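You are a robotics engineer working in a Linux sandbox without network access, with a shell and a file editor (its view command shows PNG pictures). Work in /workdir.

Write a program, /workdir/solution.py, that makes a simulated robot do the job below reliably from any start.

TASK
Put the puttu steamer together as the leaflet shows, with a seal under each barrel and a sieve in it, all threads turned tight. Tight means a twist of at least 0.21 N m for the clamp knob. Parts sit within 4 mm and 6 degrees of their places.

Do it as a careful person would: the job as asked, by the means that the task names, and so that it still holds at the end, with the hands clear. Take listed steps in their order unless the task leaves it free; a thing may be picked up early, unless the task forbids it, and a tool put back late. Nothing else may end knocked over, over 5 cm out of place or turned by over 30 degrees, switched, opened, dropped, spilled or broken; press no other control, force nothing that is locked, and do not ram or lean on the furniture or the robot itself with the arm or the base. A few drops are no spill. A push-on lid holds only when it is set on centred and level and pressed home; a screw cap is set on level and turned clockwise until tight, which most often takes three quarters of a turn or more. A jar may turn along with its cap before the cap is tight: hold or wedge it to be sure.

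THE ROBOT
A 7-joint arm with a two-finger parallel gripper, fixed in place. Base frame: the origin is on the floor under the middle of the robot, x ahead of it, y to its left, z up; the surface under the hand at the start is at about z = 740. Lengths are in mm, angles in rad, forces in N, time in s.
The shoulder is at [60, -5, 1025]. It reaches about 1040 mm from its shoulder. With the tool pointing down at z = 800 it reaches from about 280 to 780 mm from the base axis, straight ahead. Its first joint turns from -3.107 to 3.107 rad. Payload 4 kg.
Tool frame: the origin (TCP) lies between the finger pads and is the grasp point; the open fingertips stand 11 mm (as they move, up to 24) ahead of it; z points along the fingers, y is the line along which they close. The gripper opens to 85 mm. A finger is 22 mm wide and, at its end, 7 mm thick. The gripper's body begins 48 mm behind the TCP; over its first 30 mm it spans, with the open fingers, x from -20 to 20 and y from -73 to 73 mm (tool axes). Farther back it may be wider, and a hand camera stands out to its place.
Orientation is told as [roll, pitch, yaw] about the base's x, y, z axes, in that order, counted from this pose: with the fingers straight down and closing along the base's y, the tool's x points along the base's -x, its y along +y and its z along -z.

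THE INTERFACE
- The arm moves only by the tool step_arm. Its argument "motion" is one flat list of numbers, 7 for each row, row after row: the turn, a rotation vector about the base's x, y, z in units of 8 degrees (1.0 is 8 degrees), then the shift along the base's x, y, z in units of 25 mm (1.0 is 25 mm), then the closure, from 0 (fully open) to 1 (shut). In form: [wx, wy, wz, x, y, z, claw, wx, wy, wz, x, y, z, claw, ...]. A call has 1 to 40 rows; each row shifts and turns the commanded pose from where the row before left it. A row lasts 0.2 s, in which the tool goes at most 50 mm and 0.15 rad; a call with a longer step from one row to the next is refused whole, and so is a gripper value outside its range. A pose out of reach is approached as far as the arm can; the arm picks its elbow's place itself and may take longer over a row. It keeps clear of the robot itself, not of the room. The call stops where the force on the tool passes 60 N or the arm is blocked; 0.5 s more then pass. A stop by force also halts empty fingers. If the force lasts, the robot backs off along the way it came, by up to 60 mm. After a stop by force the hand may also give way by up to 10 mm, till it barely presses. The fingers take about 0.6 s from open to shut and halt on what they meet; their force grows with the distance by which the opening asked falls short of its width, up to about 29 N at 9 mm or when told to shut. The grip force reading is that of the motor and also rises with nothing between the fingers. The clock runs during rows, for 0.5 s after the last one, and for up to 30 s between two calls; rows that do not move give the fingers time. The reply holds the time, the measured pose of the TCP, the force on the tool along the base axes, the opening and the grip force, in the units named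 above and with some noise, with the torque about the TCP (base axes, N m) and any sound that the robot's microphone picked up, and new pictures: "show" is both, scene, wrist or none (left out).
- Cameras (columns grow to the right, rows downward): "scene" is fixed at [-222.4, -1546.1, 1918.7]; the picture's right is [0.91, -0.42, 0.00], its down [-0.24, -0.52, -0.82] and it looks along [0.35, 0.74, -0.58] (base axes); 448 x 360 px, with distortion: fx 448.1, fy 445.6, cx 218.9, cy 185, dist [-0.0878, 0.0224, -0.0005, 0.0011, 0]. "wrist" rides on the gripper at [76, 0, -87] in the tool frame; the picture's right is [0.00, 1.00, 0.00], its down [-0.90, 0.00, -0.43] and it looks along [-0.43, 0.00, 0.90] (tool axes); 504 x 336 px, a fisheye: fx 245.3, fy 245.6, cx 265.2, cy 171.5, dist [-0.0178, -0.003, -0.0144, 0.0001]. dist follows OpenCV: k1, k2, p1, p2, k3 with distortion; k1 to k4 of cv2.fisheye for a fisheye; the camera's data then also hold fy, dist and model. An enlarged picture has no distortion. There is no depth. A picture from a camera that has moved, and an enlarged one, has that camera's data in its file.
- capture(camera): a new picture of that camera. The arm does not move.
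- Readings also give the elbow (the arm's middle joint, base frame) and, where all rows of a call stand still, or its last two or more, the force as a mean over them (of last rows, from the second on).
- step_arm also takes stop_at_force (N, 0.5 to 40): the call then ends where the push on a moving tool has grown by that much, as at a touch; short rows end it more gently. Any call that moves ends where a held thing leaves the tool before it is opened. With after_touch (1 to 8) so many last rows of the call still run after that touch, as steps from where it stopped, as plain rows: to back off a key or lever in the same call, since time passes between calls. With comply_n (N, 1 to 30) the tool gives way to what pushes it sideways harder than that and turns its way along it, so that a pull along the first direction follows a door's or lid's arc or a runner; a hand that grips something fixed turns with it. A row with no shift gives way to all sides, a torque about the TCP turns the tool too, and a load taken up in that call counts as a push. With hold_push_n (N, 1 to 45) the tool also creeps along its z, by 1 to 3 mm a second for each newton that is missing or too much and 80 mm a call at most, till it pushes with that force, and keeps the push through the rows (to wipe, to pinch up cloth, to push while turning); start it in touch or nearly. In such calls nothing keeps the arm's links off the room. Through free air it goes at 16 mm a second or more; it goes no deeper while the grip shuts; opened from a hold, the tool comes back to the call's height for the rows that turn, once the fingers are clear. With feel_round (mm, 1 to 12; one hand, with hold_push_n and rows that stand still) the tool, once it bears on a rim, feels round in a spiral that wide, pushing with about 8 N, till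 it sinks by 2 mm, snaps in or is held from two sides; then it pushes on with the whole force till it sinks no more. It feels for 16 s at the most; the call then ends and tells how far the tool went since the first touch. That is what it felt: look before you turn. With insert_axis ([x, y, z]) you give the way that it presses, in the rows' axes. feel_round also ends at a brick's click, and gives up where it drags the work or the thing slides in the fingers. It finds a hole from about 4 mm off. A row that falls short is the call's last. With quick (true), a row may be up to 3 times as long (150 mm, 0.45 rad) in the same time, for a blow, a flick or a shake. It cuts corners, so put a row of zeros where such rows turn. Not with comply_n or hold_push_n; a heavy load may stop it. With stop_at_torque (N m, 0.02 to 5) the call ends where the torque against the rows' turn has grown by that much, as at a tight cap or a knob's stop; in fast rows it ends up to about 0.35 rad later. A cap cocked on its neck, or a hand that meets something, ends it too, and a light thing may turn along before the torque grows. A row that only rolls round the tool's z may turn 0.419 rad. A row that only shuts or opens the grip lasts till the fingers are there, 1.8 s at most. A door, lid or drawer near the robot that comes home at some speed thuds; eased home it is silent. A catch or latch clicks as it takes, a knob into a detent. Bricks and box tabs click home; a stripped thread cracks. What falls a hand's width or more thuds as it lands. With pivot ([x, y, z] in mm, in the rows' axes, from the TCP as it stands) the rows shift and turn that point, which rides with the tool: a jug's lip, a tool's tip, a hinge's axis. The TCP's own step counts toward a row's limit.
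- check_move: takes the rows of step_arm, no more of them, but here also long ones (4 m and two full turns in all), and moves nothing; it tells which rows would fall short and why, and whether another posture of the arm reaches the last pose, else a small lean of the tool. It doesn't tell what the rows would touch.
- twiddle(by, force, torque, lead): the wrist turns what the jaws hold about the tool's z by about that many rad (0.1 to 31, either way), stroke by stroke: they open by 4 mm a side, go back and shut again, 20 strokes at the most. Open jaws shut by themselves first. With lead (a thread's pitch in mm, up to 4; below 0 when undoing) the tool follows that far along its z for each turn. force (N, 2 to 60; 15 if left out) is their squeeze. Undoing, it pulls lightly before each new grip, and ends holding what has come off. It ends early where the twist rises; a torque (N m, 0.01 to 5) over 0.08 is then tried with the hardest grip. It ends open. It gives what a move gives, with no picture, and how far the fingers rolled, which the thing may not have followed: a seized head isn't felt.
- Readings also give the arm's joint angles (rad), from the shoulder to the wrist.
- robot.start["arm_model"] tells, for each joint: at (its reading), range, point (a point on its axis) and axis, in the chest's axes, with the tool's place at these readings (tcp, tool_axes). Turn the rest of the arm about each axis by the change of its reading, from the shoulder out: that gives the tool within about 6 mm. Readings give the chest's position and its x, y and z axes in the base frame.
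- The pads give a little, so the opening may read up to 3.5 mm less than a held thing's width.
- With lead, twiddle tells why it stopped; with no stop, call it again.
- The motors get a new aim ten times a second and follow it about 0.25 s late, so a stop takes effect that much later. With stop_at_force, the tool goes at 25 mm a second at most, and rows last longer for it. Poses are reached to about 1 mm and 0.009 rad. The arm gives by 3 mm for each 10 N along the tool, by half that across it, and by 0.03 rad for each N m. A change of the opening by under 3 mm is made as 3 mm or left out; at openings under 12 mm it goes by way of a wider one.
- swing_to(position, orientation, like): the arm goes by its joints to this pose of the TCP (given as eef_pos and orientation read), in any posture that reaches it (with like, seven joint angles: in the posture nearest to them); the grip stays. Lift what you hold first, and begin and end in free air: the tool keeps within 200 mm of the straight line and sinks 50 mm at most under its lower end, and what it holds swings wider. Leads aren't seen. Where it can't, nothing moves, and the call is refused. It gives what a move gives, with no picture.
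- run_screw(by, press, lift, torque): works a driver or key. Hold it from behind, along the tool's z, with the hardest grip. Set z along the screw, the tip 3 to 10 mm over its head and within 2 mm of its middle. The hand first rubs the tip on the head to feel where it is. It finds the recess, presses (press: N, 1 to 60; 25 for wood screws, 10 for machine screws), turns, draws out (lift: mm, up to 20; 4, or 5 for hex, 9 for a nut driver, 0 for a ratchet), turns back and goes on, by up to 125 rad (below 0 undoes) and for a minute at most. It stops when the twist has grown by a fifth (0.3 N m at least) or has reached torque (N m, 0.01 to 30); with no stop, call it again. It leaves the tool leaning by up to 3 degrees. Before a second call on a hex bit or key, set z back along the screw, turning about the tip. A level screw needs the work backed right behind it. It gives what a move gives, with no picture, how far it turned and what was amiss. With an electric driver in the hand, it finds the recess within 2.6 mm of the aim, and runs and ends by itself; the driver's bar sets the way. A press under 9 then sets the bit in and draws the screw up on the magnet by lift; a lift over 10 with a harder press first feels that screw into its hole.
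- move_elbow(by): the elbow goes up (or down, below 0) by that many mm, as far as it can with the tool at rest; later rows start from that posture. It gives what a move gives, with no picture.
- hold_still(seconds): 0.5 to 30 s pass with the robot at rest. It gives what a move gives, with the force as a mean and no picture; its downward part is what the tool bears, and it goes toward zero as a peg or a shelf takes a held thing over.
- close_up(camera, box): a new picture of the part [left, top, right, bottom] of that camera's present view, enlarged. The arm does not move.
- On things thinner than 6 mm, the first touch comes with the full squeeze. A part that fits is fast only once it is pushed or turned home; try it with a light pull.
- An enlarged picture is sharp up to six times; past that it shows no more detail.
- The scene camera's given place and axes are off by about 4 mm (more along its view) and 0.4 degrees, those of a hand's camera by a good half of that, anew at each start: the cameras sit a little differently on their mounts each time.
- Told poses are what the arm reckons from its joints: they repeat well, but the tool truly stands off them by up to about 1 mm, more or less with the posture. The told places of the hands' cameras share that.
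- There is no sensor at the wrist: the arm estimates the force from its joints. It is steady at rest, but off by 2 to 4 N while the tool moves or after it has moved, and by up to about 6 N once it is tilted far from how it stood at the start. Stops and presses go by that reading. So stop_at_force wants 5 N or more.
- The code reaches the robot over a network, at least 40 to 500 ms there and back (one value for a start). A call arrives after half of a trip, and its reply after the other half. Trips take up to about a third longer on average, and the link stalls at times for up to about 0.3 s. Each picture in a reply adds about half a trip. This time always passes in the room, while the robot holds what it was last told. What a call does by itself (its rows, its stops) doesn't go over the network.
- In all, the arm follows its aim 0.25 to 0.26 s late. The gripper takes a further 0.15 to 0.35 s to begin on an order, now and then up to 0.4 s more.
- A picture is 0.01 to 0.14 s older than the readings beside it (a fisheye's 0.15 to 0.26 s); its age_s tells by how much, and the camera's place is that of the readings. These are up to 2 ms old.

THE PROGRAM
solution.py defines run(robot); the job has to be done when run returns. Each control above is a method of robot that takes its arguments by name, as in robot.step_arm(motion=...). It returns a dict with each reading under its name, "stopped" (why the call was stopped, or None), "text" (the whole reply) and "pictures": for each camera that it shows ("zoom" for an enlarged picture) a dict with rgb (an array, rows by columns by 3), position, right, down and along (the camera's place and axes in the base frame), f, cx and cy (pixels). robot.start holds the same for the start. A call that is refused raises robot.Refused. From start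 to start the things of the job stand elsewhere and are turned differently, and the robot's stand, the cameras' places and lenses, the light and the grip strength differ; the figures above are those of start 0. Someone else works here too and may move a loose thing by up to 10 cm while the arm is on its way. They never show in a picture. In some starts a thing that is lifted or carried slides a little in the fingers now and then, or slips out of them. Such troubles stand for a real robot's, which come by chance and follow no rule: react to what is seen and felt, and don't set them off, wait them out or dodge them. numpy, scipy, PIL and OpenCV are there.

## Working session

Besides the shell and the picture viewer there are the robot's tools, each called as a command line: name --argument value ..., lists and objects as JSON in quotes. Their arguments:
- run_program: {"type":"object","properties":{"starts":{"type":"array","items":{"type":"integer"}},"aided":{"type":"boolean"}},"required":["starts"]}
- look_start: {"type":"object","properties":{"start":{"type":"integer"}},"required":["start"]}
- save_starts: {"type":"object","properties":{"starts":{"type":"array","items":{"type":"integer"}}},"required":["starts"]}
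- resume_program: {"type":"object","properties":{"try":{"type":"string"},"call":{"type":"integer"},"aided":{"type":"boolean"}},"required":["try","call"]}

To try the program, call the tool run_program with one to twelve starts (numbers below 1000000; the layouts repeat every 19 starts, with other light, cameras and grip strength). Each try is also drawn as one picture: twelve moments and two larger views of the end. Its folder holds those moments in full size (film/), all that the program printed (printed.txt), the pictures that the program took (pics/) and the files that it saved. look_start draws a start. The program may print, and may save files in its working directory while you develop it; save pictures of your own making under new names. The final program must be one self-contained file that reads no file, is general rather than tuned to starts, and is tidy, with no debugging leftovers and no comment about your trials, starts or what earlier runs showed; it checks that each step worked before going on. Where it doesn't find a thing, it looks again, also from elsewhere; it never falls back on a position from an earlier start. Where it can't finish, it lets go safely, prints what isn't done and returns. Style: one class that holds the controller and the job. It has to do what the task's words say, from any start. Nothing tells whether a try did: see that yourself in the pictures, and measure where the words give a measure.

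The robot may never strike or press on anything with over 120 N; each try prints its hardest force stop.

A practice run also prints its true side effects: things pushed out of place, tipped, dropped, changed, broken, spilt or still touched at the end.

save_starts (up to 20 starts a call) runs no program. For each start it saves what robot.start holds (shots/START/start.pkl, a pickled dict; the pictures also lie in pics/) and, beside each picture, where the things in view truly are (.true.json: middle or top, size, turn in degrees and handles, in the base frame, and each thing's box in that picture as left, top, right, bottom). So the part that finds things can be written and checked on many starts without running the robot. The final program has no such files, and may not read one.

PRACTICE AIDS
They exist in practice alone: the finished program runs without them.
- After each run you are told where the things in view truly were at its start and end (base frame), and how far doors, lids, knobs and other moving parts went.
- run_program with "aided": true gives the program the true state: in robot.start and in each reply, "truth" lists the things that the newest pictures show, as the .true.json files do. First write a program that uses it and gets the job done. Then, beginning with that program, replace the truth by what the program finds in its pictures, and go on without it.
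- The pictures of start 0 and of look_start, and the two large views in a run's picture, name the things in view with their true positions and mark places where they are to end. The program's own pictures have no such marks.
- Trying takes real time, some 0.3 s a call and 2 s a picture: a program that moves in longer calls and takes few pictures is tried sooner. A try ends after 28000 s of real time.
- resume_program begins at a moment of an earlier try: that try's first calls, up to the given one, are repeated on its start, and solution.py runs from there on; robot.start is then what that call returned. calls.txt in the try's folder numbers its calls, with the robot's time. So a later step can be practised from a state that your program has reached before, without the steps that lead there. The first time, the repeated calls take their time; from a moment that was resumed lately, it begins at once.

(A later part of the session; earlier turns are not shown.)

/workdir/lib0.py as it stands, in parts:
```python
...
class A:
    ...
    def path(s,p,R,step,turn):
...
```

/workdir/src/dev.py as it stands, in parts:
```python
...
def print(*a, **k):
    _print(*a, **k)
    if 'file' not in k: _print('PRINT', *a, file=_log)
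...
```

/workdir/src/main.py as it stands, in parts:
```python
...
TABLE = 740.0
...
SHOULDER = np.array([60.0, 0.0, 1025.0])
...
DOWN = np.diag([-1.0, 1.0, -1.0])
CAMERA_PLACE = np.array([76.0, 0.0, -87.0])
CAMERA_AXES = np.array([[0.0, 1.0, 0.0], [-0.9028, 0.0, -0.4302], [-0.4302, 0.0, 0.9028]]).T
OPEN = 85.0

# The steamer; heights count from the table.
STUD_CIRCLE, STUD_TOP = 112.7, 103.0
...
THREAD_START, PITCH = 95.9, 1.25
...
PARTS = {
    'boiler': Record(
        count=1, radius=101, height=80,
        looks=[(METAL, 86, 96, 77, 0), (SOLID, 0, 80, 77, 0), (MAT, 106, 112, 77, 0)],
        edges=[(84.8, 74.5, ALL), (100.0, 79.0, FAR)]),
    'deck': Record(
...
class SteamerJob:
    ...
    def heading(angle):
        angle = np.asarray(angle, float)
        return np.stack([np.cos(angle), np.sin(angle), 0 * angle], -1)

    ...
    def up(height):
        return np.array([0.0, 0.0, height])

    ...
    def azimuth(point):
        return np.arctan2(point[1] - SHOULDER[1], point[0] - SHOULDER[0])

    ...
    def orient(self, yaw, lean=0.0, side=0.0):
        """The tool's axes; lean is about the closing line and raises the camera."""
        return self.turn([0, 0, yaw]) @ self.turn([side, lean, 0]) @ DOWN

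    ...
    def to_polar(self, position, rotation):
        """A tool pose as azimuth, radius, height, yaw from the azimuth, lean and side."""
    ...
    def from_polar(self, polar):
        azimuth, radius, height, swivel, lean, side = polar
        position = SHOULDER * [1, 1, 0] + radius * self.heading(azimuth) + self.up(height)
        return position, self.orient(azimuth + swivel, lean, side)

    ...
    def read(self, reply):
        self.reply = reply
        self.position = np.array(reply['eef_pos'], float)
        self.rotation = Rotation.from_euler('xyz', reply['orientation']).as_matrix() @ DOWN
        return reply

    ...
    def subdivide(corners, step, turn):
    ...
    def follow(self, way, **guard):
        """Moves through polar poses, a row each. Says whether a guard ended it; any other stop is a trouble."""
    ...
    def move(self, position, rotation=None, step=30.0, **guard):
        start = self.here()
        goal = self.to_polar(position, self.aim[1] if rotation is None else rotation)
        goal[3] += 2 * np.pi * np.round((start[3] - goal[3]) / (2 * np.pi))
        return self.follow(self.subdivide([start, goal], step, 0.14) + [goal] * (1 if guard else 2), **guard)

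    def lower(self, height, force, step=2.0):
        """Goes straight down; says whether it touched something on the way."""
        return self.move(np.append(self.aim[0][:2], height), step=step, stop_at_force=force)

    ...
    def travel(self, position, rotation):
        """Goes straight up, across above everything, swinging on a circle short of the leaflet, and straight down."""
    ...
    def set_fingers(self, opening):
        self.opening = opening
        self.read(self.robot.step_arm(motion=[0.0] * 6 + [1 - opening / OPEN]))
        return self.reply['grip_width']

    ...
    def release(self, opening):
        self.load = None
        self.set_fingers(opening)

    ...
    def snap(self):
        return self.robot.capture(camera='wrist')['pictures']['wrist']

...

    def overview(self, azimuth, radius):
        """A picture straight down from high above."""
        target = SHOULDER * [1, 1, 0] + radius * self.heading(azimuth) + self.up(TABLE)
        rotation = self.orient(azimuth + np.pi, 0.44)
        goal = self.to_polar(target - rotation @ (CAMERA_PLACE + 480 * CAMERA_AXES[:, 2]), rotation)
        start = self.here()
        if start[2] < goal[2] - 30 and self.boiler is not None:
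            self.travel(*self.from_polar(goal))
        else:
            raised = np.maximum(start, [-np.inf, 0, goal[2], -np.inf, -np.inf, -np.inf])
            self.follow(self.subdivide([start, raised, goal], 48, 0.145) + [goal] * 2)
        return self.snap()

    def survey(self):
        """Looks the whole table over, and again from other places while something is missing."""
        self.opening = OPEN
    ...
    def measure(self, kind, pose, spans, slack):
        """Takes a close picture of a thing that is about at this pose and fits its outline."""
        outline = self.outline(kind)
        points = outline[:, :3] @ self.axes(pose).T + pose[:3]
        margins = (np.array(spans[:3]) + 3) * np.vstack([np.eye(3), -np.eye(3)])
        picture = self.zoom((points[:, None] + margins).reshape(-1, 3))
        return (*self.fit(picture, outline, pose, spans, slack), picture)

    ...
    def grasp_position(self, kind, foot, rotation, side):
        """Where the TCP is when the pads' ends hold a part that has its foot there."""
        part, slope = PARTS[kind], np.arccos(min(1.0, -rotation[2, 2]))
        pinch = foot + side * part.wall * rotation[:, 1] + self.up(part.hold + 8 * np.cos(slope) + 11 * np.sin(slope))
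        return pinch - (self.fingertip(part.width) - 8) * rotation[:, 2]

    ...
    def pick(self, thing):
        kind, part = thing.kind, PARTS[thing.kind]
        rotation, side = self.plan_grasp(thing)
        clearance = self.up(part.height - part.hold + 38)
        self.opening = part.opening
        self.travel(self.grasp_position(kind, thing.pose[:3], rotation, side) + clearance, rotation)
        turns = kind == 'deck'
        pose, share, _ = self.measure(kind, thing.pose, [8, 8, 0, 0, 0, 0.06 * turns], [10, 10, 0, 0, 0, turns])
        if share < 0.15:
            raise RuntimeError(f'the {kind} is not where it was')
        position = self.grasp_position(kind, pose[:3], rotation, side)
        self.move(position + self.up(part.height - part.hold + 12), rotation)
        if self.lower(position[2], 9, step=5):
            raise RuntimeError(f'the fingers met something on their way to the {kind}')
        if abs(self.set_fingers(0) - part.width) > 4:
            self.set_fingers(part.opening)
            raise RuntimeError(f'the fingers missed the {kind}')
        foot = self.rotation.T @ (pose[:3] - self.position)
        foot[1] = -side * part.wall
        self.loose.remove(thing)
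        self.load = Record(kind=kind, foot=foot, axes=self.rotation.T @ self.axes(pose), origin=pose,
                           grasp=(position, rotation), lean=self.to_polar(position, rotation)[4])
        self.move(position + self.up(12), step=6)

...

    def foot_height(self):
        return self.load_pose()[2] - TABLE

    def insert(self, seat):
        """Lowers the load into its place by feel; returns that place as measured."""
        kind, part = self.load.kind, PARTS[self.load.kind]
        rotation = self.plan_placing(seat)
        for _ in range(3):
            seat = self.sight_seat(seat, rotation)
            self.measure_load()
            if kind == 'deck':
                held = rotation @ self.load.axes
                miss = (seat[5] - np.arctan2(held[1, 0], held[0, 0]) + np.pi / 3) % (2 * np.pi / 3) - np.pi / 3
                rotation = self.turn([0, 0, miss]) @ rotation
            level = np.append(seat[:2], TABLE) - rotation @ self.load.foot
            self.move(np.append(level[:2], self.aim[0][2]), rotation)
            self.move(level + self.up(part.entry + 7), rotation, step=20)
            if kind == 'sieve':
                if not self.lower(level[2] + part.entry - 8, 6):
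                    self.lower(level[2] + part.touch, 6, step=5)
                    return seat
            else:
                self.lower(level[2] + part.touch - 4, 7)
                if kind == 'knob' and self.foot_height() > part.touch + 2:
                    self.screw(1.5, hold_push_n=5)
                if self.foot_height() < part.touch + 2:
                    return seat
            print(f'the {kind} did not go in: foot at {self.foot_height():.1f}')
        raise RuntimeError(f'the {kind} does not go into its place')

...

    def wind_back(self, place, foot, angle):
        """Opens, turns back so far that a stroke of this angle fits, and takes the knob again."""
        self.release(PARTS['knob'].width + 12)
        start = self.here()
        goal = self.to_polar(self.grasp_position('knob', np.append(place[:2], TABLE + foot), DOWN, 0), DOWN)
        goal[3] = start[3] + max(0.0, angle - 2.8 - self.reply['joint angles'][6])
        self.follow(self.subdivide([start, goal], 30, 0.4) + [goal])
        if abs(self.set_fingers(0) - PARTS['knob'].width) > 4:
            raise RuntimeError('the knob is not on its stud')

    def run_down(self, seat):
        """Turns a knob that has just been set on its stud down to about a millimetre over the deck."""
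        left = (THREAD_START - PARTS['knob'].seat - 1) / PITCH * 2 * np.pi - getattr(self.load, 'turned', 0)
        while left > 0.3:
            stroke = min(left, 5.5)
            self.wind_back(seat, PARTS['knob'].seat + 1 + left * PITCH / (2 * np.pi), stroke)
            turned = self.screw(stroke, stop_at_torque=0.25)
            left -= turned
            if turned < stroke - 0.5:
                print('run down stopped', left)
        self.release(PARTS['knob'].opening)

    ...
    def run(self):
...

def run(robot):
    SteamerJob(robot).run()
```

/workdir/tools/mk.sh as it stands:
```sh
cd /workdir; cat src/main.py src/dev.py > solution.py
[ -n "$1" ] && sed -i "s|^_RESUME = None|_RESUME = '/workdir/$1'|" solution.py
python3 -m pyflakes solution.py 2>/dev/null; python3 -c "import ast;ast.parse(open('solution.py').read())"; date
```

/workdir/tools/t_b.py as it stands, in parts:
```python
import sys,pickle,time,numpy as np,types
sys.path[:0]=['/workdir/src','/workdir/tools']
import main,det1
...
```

View /workdir/v/a.png

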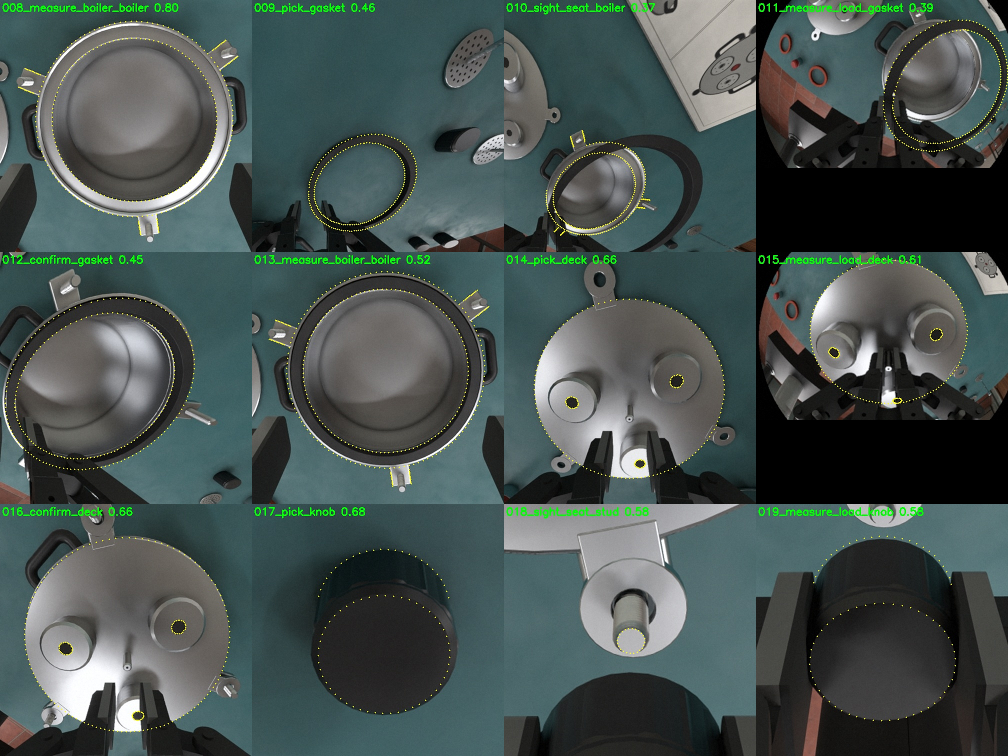

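```bash
cd /workdir; cat > tools/rep.py <<'EOF'
"""usage: from rep import *; rep(old,new); meth(name,text); save()"""
import re
P='/workdir/src/main.py'; S=[open(P).read()]
def rep(a,b,n=1):
    assert S[0].count(a)==n,(S[0].count(a),a); S[0]=S[0].replace(a,b)
def span(name):
    m=re.search(r'^(    @staticmethod\n)?    def %s\(.*?(?=^    (def |@|# -----)|^def |\Z)'%name,S[0],re.S|re.M); assert m,name
    return m.span()
def meth(name,text):
    a,b=span(name); t=text.strip('\n'); S[0]=S[0][:a]+(t+'\n\n' if t else '')+S[0][b:]
def add(after,text):
    a,b=span(after); S[0]=S[0][:b]+text.strip('\n')+'\n\n'+S[0][b:]
def save(): open(P,'w').write(re.sub(r'\n+def run\(robot\)','\n\n\ndef run(robot)',S[0]))
EOF
cp src/main.py src/main_v1.py
cat > /tmp/e1.py <<'EOF'
import sys; sys.path.insert(0,'/workdir/tools')
from rep import *
rep("        self.loose.remove(thing)\n","        self.loose = [other for other in self.loose if other is not thing]\n")
meth('overview','''
    def overview(self, azimuth, radius):
        """A picture from high above of the table round this place."""
        station = max(radius, 380)
        rotation = self.orient(azimuth + np.pi, 0.44 - np.arctan2(station - radius, 480))
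        camera = SHOULDER * [1, 1, 0] + station * self.heading(azimuth) + self.up(TABLE + 480)
        goal = self.to_polar(camera - rotation @ CAMERA_PLACE, rotation)
        start = self.here()
        if start[2] < goal[2] - 30 and self.boiler is not None:
            self.travel(*self.from_polar(goal))
        else:
            raised = np.maximum(start, [-np.inf, 0, goal[2], -np.inf, -np.inf, -np.inf])
            self.follow(self.subdivide([start, raised, goal], 48, 0.145) + [goal] * 2)
        return self.snap()
''')
rep('''                if kind == 'knob' and self.foot_height() > part.touch + 2:
                    self.screw(1.5, hold_push_n=5)
''','''                if kind in ('knob', 'weight', 'barrel', 'lid') and self.foot_height() > part.touch + 3:
                    self.feel_round()
''')
rep("if self.foot_height() < part.touch + 2:","if self.foot_height() < part.touch + 3:")
add('foot_height','''
    def feel_round(self):
        """Lets a load that stands on a rim find its way in."""
        here = self.here()
        self.follow([here] * 5, hold_push_n=7, feel_round=3, insert_axis=[0, 0, -1])
''')
meth('screw','''
    def screw(self, angle, step, **guard):
        """Turns the hand clockwise, following the thread; returns how far it turned."""
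        start = self.here()
        self.follow(self.subdivide([start, start - [0, 0, PITCH * angle / (2 * np.pi), angle, 0, 0]], 30, step), **guard)
        return start[3] - self.here()[3]
''')
meth('wind_back','''
    def wind_back(self, knob):
        """Lets the knob go, turns back as far as the wrist can and stands upright round the knob."""
        self.release(PARTS['knob'].width + 12)
        self.move(self.grasp_position('knob', knob[:3], DOWN, 0), self.orient(self.azimuth(knob) + self.here()[3]))
        start = self.here()
        goal = np.array([*start[:3], SWIVELS[1], *start[4:]])
        self.follow(self.subdivide([start, goal], 30, 0.4) + [goal])

    def grip_knob(self):
        if abs(self.set_fingers(0) - PARTS['knob'].width) > 4:
            raise RuntimeError('the knob is not on its stud')
''')
meth('run_down','''
    def run_down(self, knob):
        """Turns a knob that has just been set on its stud down to about a millimetre over the deck."""
        knob[2], goal = TABLE + THREAD_START, TABLE + PARTS['knob'].seat + 1.2
        while knob[2] > goal + 0.1:
            self.wind_back(knob)
            self.grip_knob()
            stroke = min((knob[2] - goal) / PITCH * 2 * np.pi, SWIVELS[1] - SWIVELS[0])
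            knob[2] -= PITCH * self.screw(stroke, 0.24, stop_at_torque=0.4) / (2 * np.pi)
        self.release(PARTS['knob'].opening)
''')
meth('tighten','''
    def turn_to(self, knob, twist):
        """Turns a knob till it takes this twist; returns how far that was and the twist that it bore."""
        self.opening = PARTS['knob'].width + 12
        rotation = self.orient(self.azimuth(knob) + SWIVELS[1])
        position = self.grasp_position('knob', knob[:3], rotation, 0)
        self.travel(position + self.up(50), rotation)
        knob[:2] = self.measure('knob', knob, [4, 4, 0, 0, 0, 0], [5, 5, 0, 0, 0, 0])[0][:2]
        position = self.grasp_position('knob', knob[:3], rotation, 0)
        self.move(position + self.up(26), rotation)
        self.lower(position[2], 9, step=5)
        total, log = 0.0, []
        while total < 16:
            self.screw(0.15, 0.08)
            rest = self.twist(12)
            self.grip_knob()
            felt = self.twist(6) - rest
            log.append(('rest', round(rest, 2), round(felt, 2)))
            while self.here()[3] > SWIVELS[0] + 0.3 and felt < twist:
                total += self.screw(0.08, 0.08) if felt > 0.12 else self.screw(0.3, 0.1, stop_at_torque=0.2)
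                felt = self.twist(4) - rest
                if felt > twist - 0.03:
                    felt = (felt + 2 * (self.twist(8) - rest)) / 3
                log.append((round(float(total), 2), round(float(felt), 2)))
            if felt >= twist:
                break
            self.wind_back(knob)
        self.set_fingers(PARTS['knob'].width + 12)
        print('turn_to', twist, log[-14:], 'after', round(self.twist(12) - rest, 2), file=_log)
        return total, felt

    def tighten(self):
        for twist in (0.14, 0.3, 0.3):
            print('lap', [np.round(self.turn_to(knob, twist), 2) for knob in self.fitted['knob']])
''')
rep("OPEN = 85.0\n","OPEN = 85.0\nSWIVELS = (0.7, 5.6)            # the tool's yaw, counted from its azimuth, that the last joint allows\n")
save()
EOF
python3 /tmp/e1.py; bash tools/mk.sh
```

```text
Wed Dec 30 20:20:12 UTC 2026
```

run_program --starts '[2,4,10,17]' --aided true

```text
start 2: the program ran to its end; ended at 2763 s after 1883 calls; force stops 0; side effects: none; picture: runs/020_start2/film.png
truly, at the start (base frame, mm): boiler gasket middle [140.0, -604.0, 744.0], turned -134.0 degrees; nozzle deck middle [520.0, -185.0, 755.0], turned -135.0 degrees; vent weight middle [510.0, -378.0, 756.0], turned -10.0 degrees; nozzle seal middle [220.0, -182.0, 744.0], turned -156.0 degrees; puttu barrel middle [742.0, -275.0, 808.0], turned 22.0 degrees; barrel sieve middle [-90.0, -651.0, 792.0], turned -169.0 degrees; barrel lid middle [-31.0, -563.0, 756.0], turned -132.0 degrees; nozzle seal middle [321.0, -139.0, 744.0], turned -173.0 degrees; puttu barrel middle [683.0, -39.0, 808.0], turned -143.0 degrees; barrel sieve middle [74.0, -443.0, 792.0], turned -5.0 degrees; barrel lid middle [120.0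, -819.0, 756.0], turned -12.0 degrees; nozzle seal middle [530.0, 56.0, 744.0], turned -60.0 degrees; puttu barrel middle [648.0, -382.0, 808.0], turned 37.0 degrees; barrel sieve middle [238.0, -758.0, 792.0], turned -60.0 degrees; barrel lid middle [-56.0, -771.0, 756.0], turned -76.0 degrees; clamp knob middle [-116.0, -533.0, 751.0], turned 173.0 degrees
truly, at the end (base frame, mm): boiler gasket middle [163.0, -355.0, 820.0], turned 106.0 degrees; nozzle deck middle [164.0, -371.0, 839.0], turned 6.0 degrees; vent weight middle [510.0, -378.0, 756.0], turned -10.0 degrees; nozzle seal middle [229.0, -168.0, 744.0], turned -153.0 degrees; puttu barrel middle [742.0, -275.0, 808.0], turned 22.0 degrees; barrel sieve middle [-90.0, -651.0, 792.0], turned -169.0 degrees; barrel lid middle [-31.0, -563.0, 756.0], turned -132.0 degrees; nozzle seal middle [321.0, -139.0, 744.0], turned -173.0 degrees; puttu barrel middle [683.0, -39.0, 808.0], turned -143.0 degrees; barrel sieve middle [74.0, -443.0, 792.0], turned -5.0 degrees; barrel lid middle [120.0, -819.0, 756.0], turned -12.0 degrees; nozzle seal middle [530.0, 56.0, 744.0], turned -60.0 degrees; puttu barrel middle [648.0, -382.0, 808.0], turned 37.0 degrees; barrel sieve middle [238.0, -758.0, 792.0], turned -60.0 degrees; barrel lid middle [-56.0, -771.0, 756.0], turned -76.0 degrees; clamp knob middle [174.0, -469.0, 840.0], turned 45.0 degrees
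Traceback (most recent call last):
  File "solution.py", line 1036, in run
    j.run()
    ~~~~~^^
  File "solution.py", line 951, in run
    self.tighten()
    ~~~~~~~~~~~~^^
  File "solution.py", line 1013, in f
    r = o(s, *a, **k); print(name.upper(), f'#{s.robot.n} t{s.robot.clock}', say(s, r, a), file=_log); return r
  File "solution.py", line 897, in tighten
    print('lap', [np.round(self.turn_to(knob, twist), 2) for knob in self.fitted['knob']])
                           ~~~~~~~~~~~~^^^^^^^^^^^^^
  File "solution.py", line 879, in turn_to
    self.grip_knob()
    ~~~~~~~~~~~~~~^^
  File "solution.py", line 849, in grip_knob
    raise RuntimeError('the knob is not on its stud')
RuntimeError: the knob is not on its stud

start 4: the program ran to its end; ended at 1059 s after 641 calls; force stops 0; side effects: none; picture: runs/020_start4/film.png
truly, at the start (base frame, mm): boiler gasket middle [577.0, -329.0, 744.0], turned 172.0 degrees; nozzle deck middle [560.0, 191.0, 755.0], turned -91.0 degrees; vent weight middle [371.0, 212.0, 756.0], turned 160.0 degrees; nozzle seal middle [369.0, 137.0, 744.0], turned 163.0 degrees; puttu barrel middle [479.0, 375.0, 808.0], turned -70.0 degrees; barrel sieve middle [537.0, -533.0, 792.0], turned -80.0 degrees; barrel lid middle [381.0, -296.0, 756.0], turned 68.0 degrees; nozzle seal middle [388.0, 290.0, 744.0], turned 167.0 degrees; puttu barrel middle [593.0, 441.0, 808.0], turned 10.0 degrees; barrel sieve middle [452.0, -609.0, 792.0], turned -9.0 degrees; barrel lid middle [602.0, -628.0, 756.0], turned 87.0 degrees; nozzle seal middle [373.0, 449.0, 744.0], turned -66.0 degrees; puttu barrel middle [763.0, 327.0, 808.0], turned 39.0 degrees; barrel sieve middle [672.0, -494.0, 792.0], turned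 45.0 degrees; barrel lid middle [371.0, -626.0, 756.0], turned 82.0 degrees; clamp knob middle [345.0, -464.0, 751.0], turned -9.0 degrees
truly, at the end (base frame, mm): boiler gasket middle [502.0, -8.0, 820.0], turned -99.0 degrees; nozzle deck middle [489.0, -13.0, 839.0], turned -71.0 degrees; vent weight middle [371.0, 212.0, 756.0], turned 160.0 degrees; nozzle seal middle [369.0, 137.0, 744.0], turned 163.0 degrees; puttu barrel middle [479.0, 375.0, 808.0], turned -70.0 degrees; barrel sieve middle [537.0, -533.0, 792.0], turned -80.0 degrees; barrel lid middle [381.0, -296.0, 756.0], turned 68.0 degrees; nozzle seal middle [388.0, 290.0, 744.0], turned 167.0 degrees; puttu barrel middle [593.0, 441.0, 808.0], turned 10.0 degrees; barrel sieve middle [452.0, -609.0, 792.0], turned -9.0 degrees; nozzle seal middle [373.0, 449.0, 744.0], turned -66.0 degrees; puttu barrel middle [763.0, 327.0, 808.0], turned 39.0 degrees; barrel lid middle [371.0, -626.0, 756.0], turned 82.0 degrees; clamp knob middle [587.0, -84.0, 840.0], turned 137.0 degrees; clamp knob middle [393.0, -44.0, 839.0], turned 80.0 degrees; clamp knob middle [524.0, 103.0, 840.0], turned 92.0 degrees
lap [array([0.24, 0.2 ]), array([2.1 , 0.23]), array([0.13, 0.22])]
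Traceback (most recent call last):
  File "solution.py", line 1036, in run
    j.run()
    ~~~~~^^
  File "solution.py", line 951, in run
    self.tighten()
    ~~~~~~~~~~~~^^
  File "solution.py", line 1013, in f
    r = o(s, *a, **k); print(name.upper(), f'#{s.robot.n} t{s.robot.clock}', say(s, r, a), file=_log); return r
  File "solution.py", line 897, in tighten
    print('lap', [np.round(self.turn_to(knob, twist), 2) for knob in self.fitted['knob']])
                           ~~~~~~~~~~~~^^^^^^^^^^^^^
  File "solution.py", line 879, in turn_to
    self.grip_knob()
    ~~~~~~~~~~~~~~^^
  File "solution.py", line 849, in grip_knob
    raise RuntimeError('the knob is not on its stud')
RuntimeError: the knob is not on its stud

start 10: the program ran to its end; ended at 1720 s after 1323 calls; force stops 0; side effects: none; picture: runs/020_start10/film.png
truly, at the start (base frame, mm): boiler gasket middle [490.0, -371.0, 744.0], turned -94.0 degrees; nozzle deck middle [465.0, 158.0, 755.0], turned -89.0 degrees; vent weight middle [222.0, -229.0, 756.0], turned 80.0 degrees; nozzle seal middle [289.0, 67.0, 744.0], turned -17.0 degrees; puttu barrel middle [667.0, 352.0, 808.0], turned -179.0 degrees; barrel sieve middle [741.0, -438.0, 792.0], turned -82.0 degrees; barrel lid middle [334.0, -440.0, 756.0], turned 148.0 degrees; nozzle seal middle [267.0, 191.0, 744.0], turned -14.0 degrees; puttu barrel middle [399.0, 361.0, 808.0], turned 84.0 degrees; barrel sieve middle [654.0, -628.0, 792.0], turned 135.0 degrees; barrel lid middle [259.0, -648.0, 756.0], turned -20.0 degrees; nozzle seal middle [273.0, 316.0, 744.0], turned 13.0 degrees; puttu barrel middle [632.0, -20.0, 808.0], turned 122.0 degrees; barrel sieve middle [541.0, -561.0, 792.0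], turned 54.0 degrees; barrel lid middle [378.0, -629.0, 756.0], turned -14.0 degrees; clamp knob middle [306.0, -541.0, 751.0], turned -67.0 degrees
truly, at the end (base frame, mm): nozzle deck middle [390.0, -6.0, 839.0], turned 80.0 degrees; vent weight middle [222.0, -229.0, 756.0], turned 80.0 degrees; nozzle seal middle [286.0, 71.0, 744.0], turned -16.0 degrees; puttu barrel middle [667.0, 352.0, 808.0], turned -179.0 degrees; barrel sieve middle [741.0, -438.0, 792.0], turned -82.0 degrees; barrel lid middle [334.0, -440.0, 756.0], turned 148.0 degrees; nozzle seal middle [267.0, 191.0, 744.0], turned -14.0 degrees; puttu barrel middle [399.0, 361.0, 808.0], turned 84.0 degrees; barrel sieve middle [654.0, -628.0, 792.0], turned 135.0 degrees; barrel lid middle [259.0, -648.0, 756.0], turned -20.0 degrees; nozzle seal middle [273.0, 316.0, 744.0], turned 13.0 degrees; puttu barrel middle [632.0, -20.0, 808.0], turned 122.0 degrees; barrel sieve middle [541.0, -561.0, 792.0], turned 54.0 degrees; barrel lid middle [378.0, -629.0, 756.0], turned -14.0 degrees; clamp knob middle [302.0, -91.0, 840.0], turned -130.0 degrees; clamp knob middle [488.0, -24.0, 840.0], turned -128.0 degrees
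lap [array([0.3 , 0.15]), array([4.3 , 0.18]), array([6.47, 0.21])]
Traceback (most recent call last):
  File "solution.py", line 1036, in run
    j.run()
    ~~~~~^^
  File "solution.py", line 951, in run
    self.tighten()
    ~~~~~~~~~~~~^^
  File "solution.py", line 1013, in f
    r = o(s, *a, **k); print(name.upper(), f'#{s.robot.n} t{s.robot.clock}', say(s, r, a), file=_log); return r
  File "solution.py", line 897, in tighten
    print('lap', [np.round(self.turn_to(knob, twist), 2) for knob in self.fitted['knob']])
                           ~~~~~~~~~~~~^^^^^^^^^^^^^
  File "solution.py", line 879, in turn_to
    self.grip_knob()
    ~~~~~~~~~~~~~~^^
  File "solution.py", line 849, in grip_knob
    raise RuntimeError('the knob is not on its stud')
RuntimeError: the knob is not on its stud

start 17: the program ran to its end; ended at 1688 s after 1312 calls; force stops 0; side effects: none; picture: runs/020_start17/film.png
truly, at the start (base frame, mm): boiler gasket middle [534.0, -453.0, 744.0], turned -87.0 degrees; nozzle deck middle [583.0, 100.0, 755.0], turned -91.0 degrees; vent weight middle [345.0, -112.0, 756.0], turned 158.0 degrees; nozzle seal middle [303.0, 19.0, 744.0], turned 73.0 degrees; puttu barrel middle [427.0, 365.0, 808.0], turned -38.0 degrees; barrel sieve middle [707.0, -552.0, 792.0], turned -158.0 degrees; barrel lid middle [340.0, -373.0, 756.0], turned 2.0 degrees; nozzle seal middle [417.0, 62.0, 744.0], turned -97.0 degrees; puttu barrel middle [416.0, 251.0, 808.0], turned -121.0 degrees; barrel sieve middle [571.0, -753.0, 792.0], turned 72.0 degrees; barrel lid middle [463.0, -712.0, 756.0], turned -175.0 degrees; nozzle seal middle [311.0, 210.0, 744.0], turned -87.0 degrees; puttu barrel middle [648.0, 286.0, 808.0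], turned -27.0 degrees; barrel sieve middle [529.0, -594.0, 792.0], turned 85.0 degrees; barrel lid middle [361.0, -744.0, 756.0], turned 140.0 degrees; clamp knob middle [295.0, -290.0, 751.0], turned 110.0 degrees
truly, at the end (base frame, mm): boiler gasket middle [500.0, -171.0, 819.0], turned -128.0 degrees; nozzle deck middle [512.0, -165.0, 839.0], turned 125.0 degrees; vent weight middle [345.0, -112.0, 756.0], turned 158.0 degrees; nozzle seal middle [303.0, 19.0, 744.0], turned 73.0 degrees; puttu barrel middle [427.0, 365.0, 808.0], turned -38.0 degrees; barrel sieve middle [707.0, -552.0, 792.0], turned -158.0 degrees; barrel lid middle [340.0, -373.0, 756.0], turned 2.0 degrees; nozzle seal middle [417.0, 62.0, 744.0], turned -97.0 degrees; puttu barrel middle [416.0, 251.0, 808.0], turned -121.0 degrees; barrel sieve middle [571.0, -753.0, 792.0], turned 72.0 degrees; barrel lid middle [463.0, -712.0, 756.0], turned -175.0 degrees; nozzle seal middle [311.0, 210.0, 744.0], turned -87.0 degrees; puttu barrel middle [648.0, 286.0, 808.0], turned -27.0 degrees; barrel sieve middle [529.0, -594.0, 792.0], turned 85.0 degrees; barrel lid middle [361.0, -744.0, 756.0], turned 140.0 degrees; clamp knob middle [397.0, -124.0, 840.0], turned 108.0 degrees
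lap [array([0.6 , 0.16]), array([1.5 , 0.15]), array([4.83, 0.16])]
Traceback (most recent call last):
  File "solution.py", line 1036, in run
    j.run()
    ~~~~~^^
  File "solution.py", line 951, in run
    self.tighten()
    ~~~~~~~~~~~~^^
  File "solution.py", line 1013, in f
    r = o(s, *a, **k); print(name.upper(), f'#{s.robot.n} t{s.robot.clock}', say(s, r, a), file=_log); return r
  File "solution.py", line 897, in tighten
    print('lap', [np.round(self.turn_to(knob, twist), 2) for knob in self.fitted['knob']])
                           ~~~~~~~~~~~~^^^^^^^^^^^^^
  File "solution.py", line 879, in turn_to
    self.grip_knob()
    ~~~~~~~~~~~~~~^^
  File "solution.py", line 849, in grip_knob
    raise RuntimeError('the knob is not on its stud')
RuntimeError: the knob is not on its stud
```

```bash
cd /workdir; for k in 4 10 17 2; do echo == $k; grep -E "^(turn_to|FIT.*(turn_to|knob|stud)|PRINT lap|INSERT)" runs/020_start$k/log.txt | cut -c1-330; done
```

```text
== 4
INSERT #44 t93.1 ('gasket', np.float64(77.0), array([0.41, 0.05]))
INSERT #60 t121.6 ('deck', np.float64(83.7), array([ 0.53, -0.  ]))
FIT 017_pick_knob #65 share 0.68 at [ 363.1  -406.55  740.  ] d [-0.65 -0.3   0.  ] [0. 0. 0.] 
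FIT 018_sight_seat_stud #71 share 0.71 at [435.33 -69.9  740.  ] d [-2.55 -0.04  0.  ] [0. 0. 0.] 
FIT 019_measure_load_knob #72 share 0.85 at [437.39 -70.14 889.9 ] d [-0.3  -0.18  0.  ] [0. 0. 0.] 
INSERT #75 t147.9 ('knob', np.float64(95.9), array([ 0.08, -0.65]))
FIT 020_confirm_knob #113 share 0.54 at [434.79 -69.69 831.59] d [-0.54  0.21  2.39] [0. 0. 0.] 
FIT 021_pick_knob #115 share 0.67 at [ 344.57 -463.08  740.  ] d [-1.68 -1.83  0.  ] [0. 0. 0.] err [-0.43  0.92  0.  ]
FIT 022_sight_seat_stud #121 share 0.50 at [ 605.6 -168.1  740. ] d [-1.19 -0.39  0.  ] [0. 0. 0.] 
FIT 023_measure_load_knob #122 share 0.69 at [ 606.04 -166.76  889.6 ] d [ 0.03 -0.25  0.  ] [0. 0. 0.] err [ 0.04  0.24 -0.4 ]
INSERT #125 t281.9 ('knob', np.float64(96.1), array([ 0.01, -0.34]))
FIT 024_confirm_knob #163 share 0.64 at [ 605.26 -168.32  829.97] d [-0.35 -0.22  0.77] [0. 0. 0.] err [-0.74  0.68  0.97]
FIT 025_pick_knob #165 share 0.87 at [ 588.39 -475.23  740.  ] d [-0.36 -1.48  0.  ] [0. 0. 0.] 
FIT 026_sight_seat_stud #171 share 0.62 at [606.4   28.53 740.  ] d [-0.67  1.04  0.  ] [0. 0. 0.] 
FIT 027_measure_load_knob #172 share 0.52 at [596.63  15.36 890.31] d [0.5  0.07 0.  ] [0. 0. 0.] 
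INSERT #175 t411.1 ('knob', np.float64(96.2), array([-0.06,  0.11]))
FIT 028_confirm_knob #213 share 0.67 at [605.85  28.06 832.1 ] d [-0.55 -0.47  2.9 ] [0. 0. 0.] 
FIT 029_turn_to_knob #215 share 0.54 at [434.68 -68.66 831.59] d [-0.12  1.03  0.  ] [0. 0. 0.] 
turn_to 0.14 [('rest', np.float64(-0.04), np.float64(0.0)), (0.16, 0.13), (0.24, 0.2)] after 0.21
FIT 030_turn_to_knob #278 share 0.55 at [ 605.4  -168.35  829.97] d [ 0.14 -0.03  0.  ] [0. 0. 0.] err [0.4  0.65 0.97]
turn_to 0.14 [('rest', np.float64(0.07), np.float64(0.03)), (0.3, -0.05), (0.6, 0.03), (0.9, 0.12), (1.2, 0.11), (1.5, 0.09), (1.8, 0.05), (2.1, 0.23)] after 0.13
FIT 031_turn_to_knob #366 share 0.54 at [605.39  29.65 832.1 ] d [-0.46  1.58  0.  ] [0. 0. 0.] 
turn_to 0.14 [('rest', np.float64(-0.09), np.float64(0.0)), (0.13, 0.22)] after 0.2
PRINT lap [array([0.24, 0.2 ]), array([2.1 , 0.23]), array([0.13, 0.22])]
FIT 032_turn_to_knob #416 share 0.55 at [434.39 -68.17 831.59] d [-0.28  0.49  0.  ] [0. 0. 0.] 
== 10
INSERT #44 t81.7 ('gasket', np.float64(75.6), array([-0.59, -0.11]))
INSERT #60 t110.1 ('deck', np.float64(84.3), array([-0.15,  0.23]))
FIT 017_pick_knob #65 share 0.73 at [ 257.11 -155.06  740.  ] d [-1.64  1.19  0.  ] [0. 0. 0.] 
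FIT 018_sight_seat_stud #71 share 0.88 at [ 334.57 -119.95  740.  ] d [-2.03 -0.83  0.  ] [0. 0. 0.] 
FIT 019_measure_load_knob #72 share 0.56 at [ 337.91 -119.52  890.31] d [ 0.93 -0.1   0.  ] [0. 0. 0.] 
INSERT #75 t132.7 ('knob', np.float64(96.1), array([0.8 , 0.25]))
FIT 020_confirm_knob #113 share 0.58 at [ 333.92 -119.75  830.99] d [-0.65  0.2   1.79] [0. 0. 0.] 
FIT 021_pick_knob #115 share 0.65 at [ 304.73 -540.6   740.  ] d [-1.52 -1.85  0.  ] [0. 0. 0.] err [-1.27  0.4   0.  ]
FIT 022_sight_seat_stud #121 share 0.67 at [ 504.3  -219.21  740.  ] d [-0.75 -1.45  0.  ] [0. 0. 0.] 
FIT 023_measure_load_knob #122 share 0.66 at [ 505.28 -218.1   890.2 ] d [ 0.64 -0.64  0.  ] [0. 0. 0.] err [-0.72 -1.1   0.2 ]
INSERT #125 t254.0 ('knob', np.float64(96.0), array([-0.22, -0.69]))
FIT 024_confirm_knob #163 share 0.63 at [ 503.55 -219.42  831.06] d [-0.75 -0.21  1.86] [0. 0. 0.] err [-1.45 -0.42  2.06]
FIT 025_pick_knob #165 share 0.63 at [ 403.91 -546.98  740.  ] d [-2.34 -0.73  0.  ] [0. 0. 0.] 
FIT 026_sight_seat_stud #171 share 0.54 at [505.56 -22.33 740.  ] d [-0.7   0.24  0.  ] [0. 0. 0.] 
FIT 027_measure_load_knob #172 share 0.60 at [505.86 -21.89 889.8 ] d [0.6  0.98 0.  ] [0. 0. 0.] 
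INSERT #175 t374.5 ('knob', np.float64(95.8), array([0.89, 0.26]))
FIT 028_confirm_knob #213 share 0.63 at [504.83 -22.63 831.2 ] d [-0.73 -0.3   2.  ] [0. 0. 0.] 
FIT 029_turn_to_knob #215 share 0.59 at [ 333.58 -119.06  830.99] d [-0.34  0.69  0.  ] [0. 0. 0.] 
turn_to 0.14 [('rest', np.float64(0.01), np.float64(-0.01)), (0.3, 0.15)] after 0.16
FIT 030_turn_to_knob #265 share 0.77 at [ 504.08 -218.31  831.06] d [0.53 1.12 0.  ] [0. 0. 0.] err [-0.92  0.69  2.06]
turn_to 0.14 [(0.6, 0.05), (0.9, 0.06), (1.2, 0.01), (1.5, -0.04), (1.8, -0.09), (2.1, 0.06), (2.4, 0.08), (2.7, -0.04), (3.0, -0.02), (3.3, 0.04), (3.6, 0.02), (3.9, -0.0), (4.2, 0.02), (4.3, 0.18)] after 0.15
FIT 031_turn_to_knob #385 share 0.42 at [503.97 -21.04 831.2 ] d [-0.86  1.58  0.  ] [0. 0. 0.] 
turn_to 0.14 [(6.34, -0.02), (6.36, -0.12), (6.36, -0.03), (6.38, -0.21), (6.39, -0.1), (6.4, 0.03), (6.41, 0.05), (6.42, -0.17), (6.42, -0.2), (6.42, 0.05), (6.43, 0.02), (6.43, 0.06), (6.44, -0.05), (6.47, 0.21)] after 0.07
PRINT lap [array([0.3 , 0.15]), array([4.3 , 0.18]), array([6.47, 0.21])]
FIT 032_turn_to_knob #1306 share 0.00 at [ 333.58 -119.06  830.99] d [-0.  0.  0.] [0. 0. 0.] 
== 17
INSERT #56 t103.5 ('gasket', np.float64(77.5), array([ 0.02, -0.05]))
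INSERT #72 t131.2 ('deck', np.float64(84.0), array([ 0.28, -0.52]))
FIT 017_pick_knob #77 share 0.73 at [ 294.75 -290.21  740.  ] d [-1.5  -1.46  0.  ] [0. 0. 0.] err [-0.25 -0.21  0.  ]
FIT 018_sight_seat_stud #83 share 0.67 at [ 385.77 -170.65  740.  ] d [-2.02 -0.01  0.  ] [0. 0. 0.] 
FIT 019_measure_load_knob #84 share 0.63 at [ 387.85 -171.31  890.  ] d [ 0.44 -0.77  0.  ] [0. 0. 0.] err [ 0.85 -1.31  0.  ]
INSERT #87 t151.9 ('knob', np.float64(96.2), array([ 0.53, -0.07]))
FIT 020_confirm_knob #125 share 0.57 at [ 385.46 -171.5   830.27] d [-0.31 -0.85  1.07] [0. 0. 0.] err [-0.54 -0.5   1.27]
FIT 021_pick_knob #127 share 0.57 at [ 292.94 -520.75  740.  ] d [-3.31 -2.    0.  ] [0. 0. 0.] 
FIT 022_sight_seat_stud #133 share 0.38 at [ 556.58 -269.54  740.  ] d [ 0.17 -0.56  0.  ] [0. 0. 0.] 
FIT 023_measure_load_knob #134 share 0.66 at [ 555.35 -268.25  890.7 ] d [-0.33 -0.89  0.  ] [0. 0. 0.] 
INSERT #137 t278.2 ('knob', np.float64(96.2), array([ 0.31, -0.45]))
FIT 024_confirm_knob #175 share 0.73 at [ 556.34 -269.87  828.44] d [-0.24 -0.33 -0.76] [0. 0. 0.] 
FIT 025_pick_knob #177 share 0.50 at [ 364.78 -497.1   740.  ] d [-1.47 -0.85  0.  ] [0. 0. 0.] 
FIT 026_sight_seat_stud #183 share 0.46 at [556.54 -73.29 740.  ] d [-0.73  0.49  0.  ] [0. 0. 0.] 
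FIT 027_measure_load_knob #184 share 0.62 at [556.72 -74.81 890.9 ] d [ 0.01 -0.84  0.  ] [0. 0. 0.] 
INSERT #187 t403.2 ('knob', np.float64(95.8), array([0.45, 0.53]))
FIT 028_confirm_knob #225 share 0.83 at [556.1  -73.59 828.59] d [-0.44 -0.29 -0.61] [0. 0. 0.] 
FIT 029_turn_to_knob #227 share 0.58 at [ 384.95 -171.72  830.27] d [-0.51 -0.22  0.  ] [0. 0. 0.] err [-0.05 -0.72  1.27]
turn_to 0.14 [('rest', np.float64(0.09), np.float64(-0.01)), (0.3, 0.05), (0.6, 0.16)] after 0.17
FIT 030_turn_to_knob #282 share 0.69 at [ 555.84 -270.98  828.44] d [-0.5  -1.11  0.  ] [0. 0. 0.] 
turn_to 0.14 [('rest', np.float64(0.16), np.float64(-0.03)), (0.3, 0.01), (0.6, 0.02), (0.9, -0.06), (1.2, -0.0), (1.5, 0.15)] after 0.16
FIT 031_turn_to_knob #352 share 0.63 at [556.22 -74.08 828.59] d [ 0.11 -0.49  0.  ] [0. 0. 0.] 
turn_to 0.14 [(2.4, 0.06), (2.7, -0.18), (2.91, -0.01), (3.21, 0.07), (3.51, -0.07), (3.81, 0.05), (4.11, 0.05), (4.41, -0.0), (4.52, -0.02), ('rest', np.float64(0.18), np.float64(-0.02)), (4.78, -0.04), (4.79, -0.1), (4.81, -0.01), (4.83, 0.16)] after 0.12
PRINT lap [array([0.6 , 0.16]), array([1.5 , 0.15]), array([4.83, 0.16])]
FIT 032_turn_to_knob #520 share 0.58 at [ 384.93 -171.91  830.27] d [-0.02 -0.2   0.  ] [0. 0. 0.] err [-0.07 -0.91  1.27]
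== 2
INSERT #44 t96.4 ('gasket', np.float64(77.2), array([-0.32,  0.22]))
INSERT #60 t128.6 ('deck', np.float64(85.4), array([ 0.48, -0.17]))
FIT 017_pick_knob #65 share 0.80 at [ 202.07 -269.82  740.  ] d [-4.18 -1.07  0.  ] [0. 0. 0.] 
FIT 018_sight_seat_stud #71 share 1.00 at [ 223.3  -322.27  740.  ] d [-3.1   0.87  0.  ] [0. 0. 0.] 
FIT 019_measure_load_knob #72 share 0.75 at [ 226.81 -324.61  889.69] d [ 0.46 -0.99  0.  ] [0. 0. 0.] 
INSERT #75 t156.9 ('knob', np.float64(96.2), array([ 0.62, -0.84]))
FIT 020_confirm_knob #113 share 0.55 at [ 222.81 -322.3   831.52] d [-0.48 -0.03  2.32] [0. 0. 0.] 
FIT 021_pick_knob #115 share 0.78 at [ 117.31 -324.27  740.  ] d [ 1.06 -0.52  0.  ] [0. 0. 0.] 
FIT 022_sight_seat_stud #121 share 0.54 at [ 274.75 -512.69  740.  ] d [-0.16 -0.47  0.  ] [0. 0. 0.] 
FIT 023_measure_load_knob #122 share 0.85 at [ 274.32 -511.52  890.3 ] d [-0.48 -0.24  0.  ] [0. 0. 0.] 
INSERT #125 t296.2 ('knob', np.float64(96.3), array([-0.33, -0.73]))
FIT 024_confirm_knob #163 share 0.62 at [ 274.85 -512.73  829.7 ] d [ 0.1  -0.04  0.5 ] [0. 0. 0.] 
FIT 025_pick_knob #165 share 0.68 at [-116.05 -533.78  740.  ] d [-2.3  -0.03  0.  ] [0. 0. 0.] err [-0.05 -0.78  0.  ]
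FIT 026_sight_seat_stud #171 share 0.62 at [ 413.51 -373.5   740.  ] d [-0.89  2.17  0.  ] [0. 0. 0.] 
FIT 027_measure_load_knob #172 share 0.65 at [ 412.74 -376.54  889.9 ] d [-1.02 -0.82  0.  ] [0. 0. 0.] err [-0.26 -0.54 -1.1 ]
INSERT #175 t436.7 ('knob', np.float64(95.4), array([-0.11,  0.06]))
FIT 028_confirm_knob #213 share 0.54 at [ 411.94 -373.76  831.16] d [-1.56 -0.26  1.96] [0. 0. 0.] err [-0.06  0.24  2.16]
FIT 029_turn_to_knob #215 share 0.56 at [ 221.72 -322.42  831.52] d [-1.1  -0.12  0.  ] [0. 0. 0.] 
```

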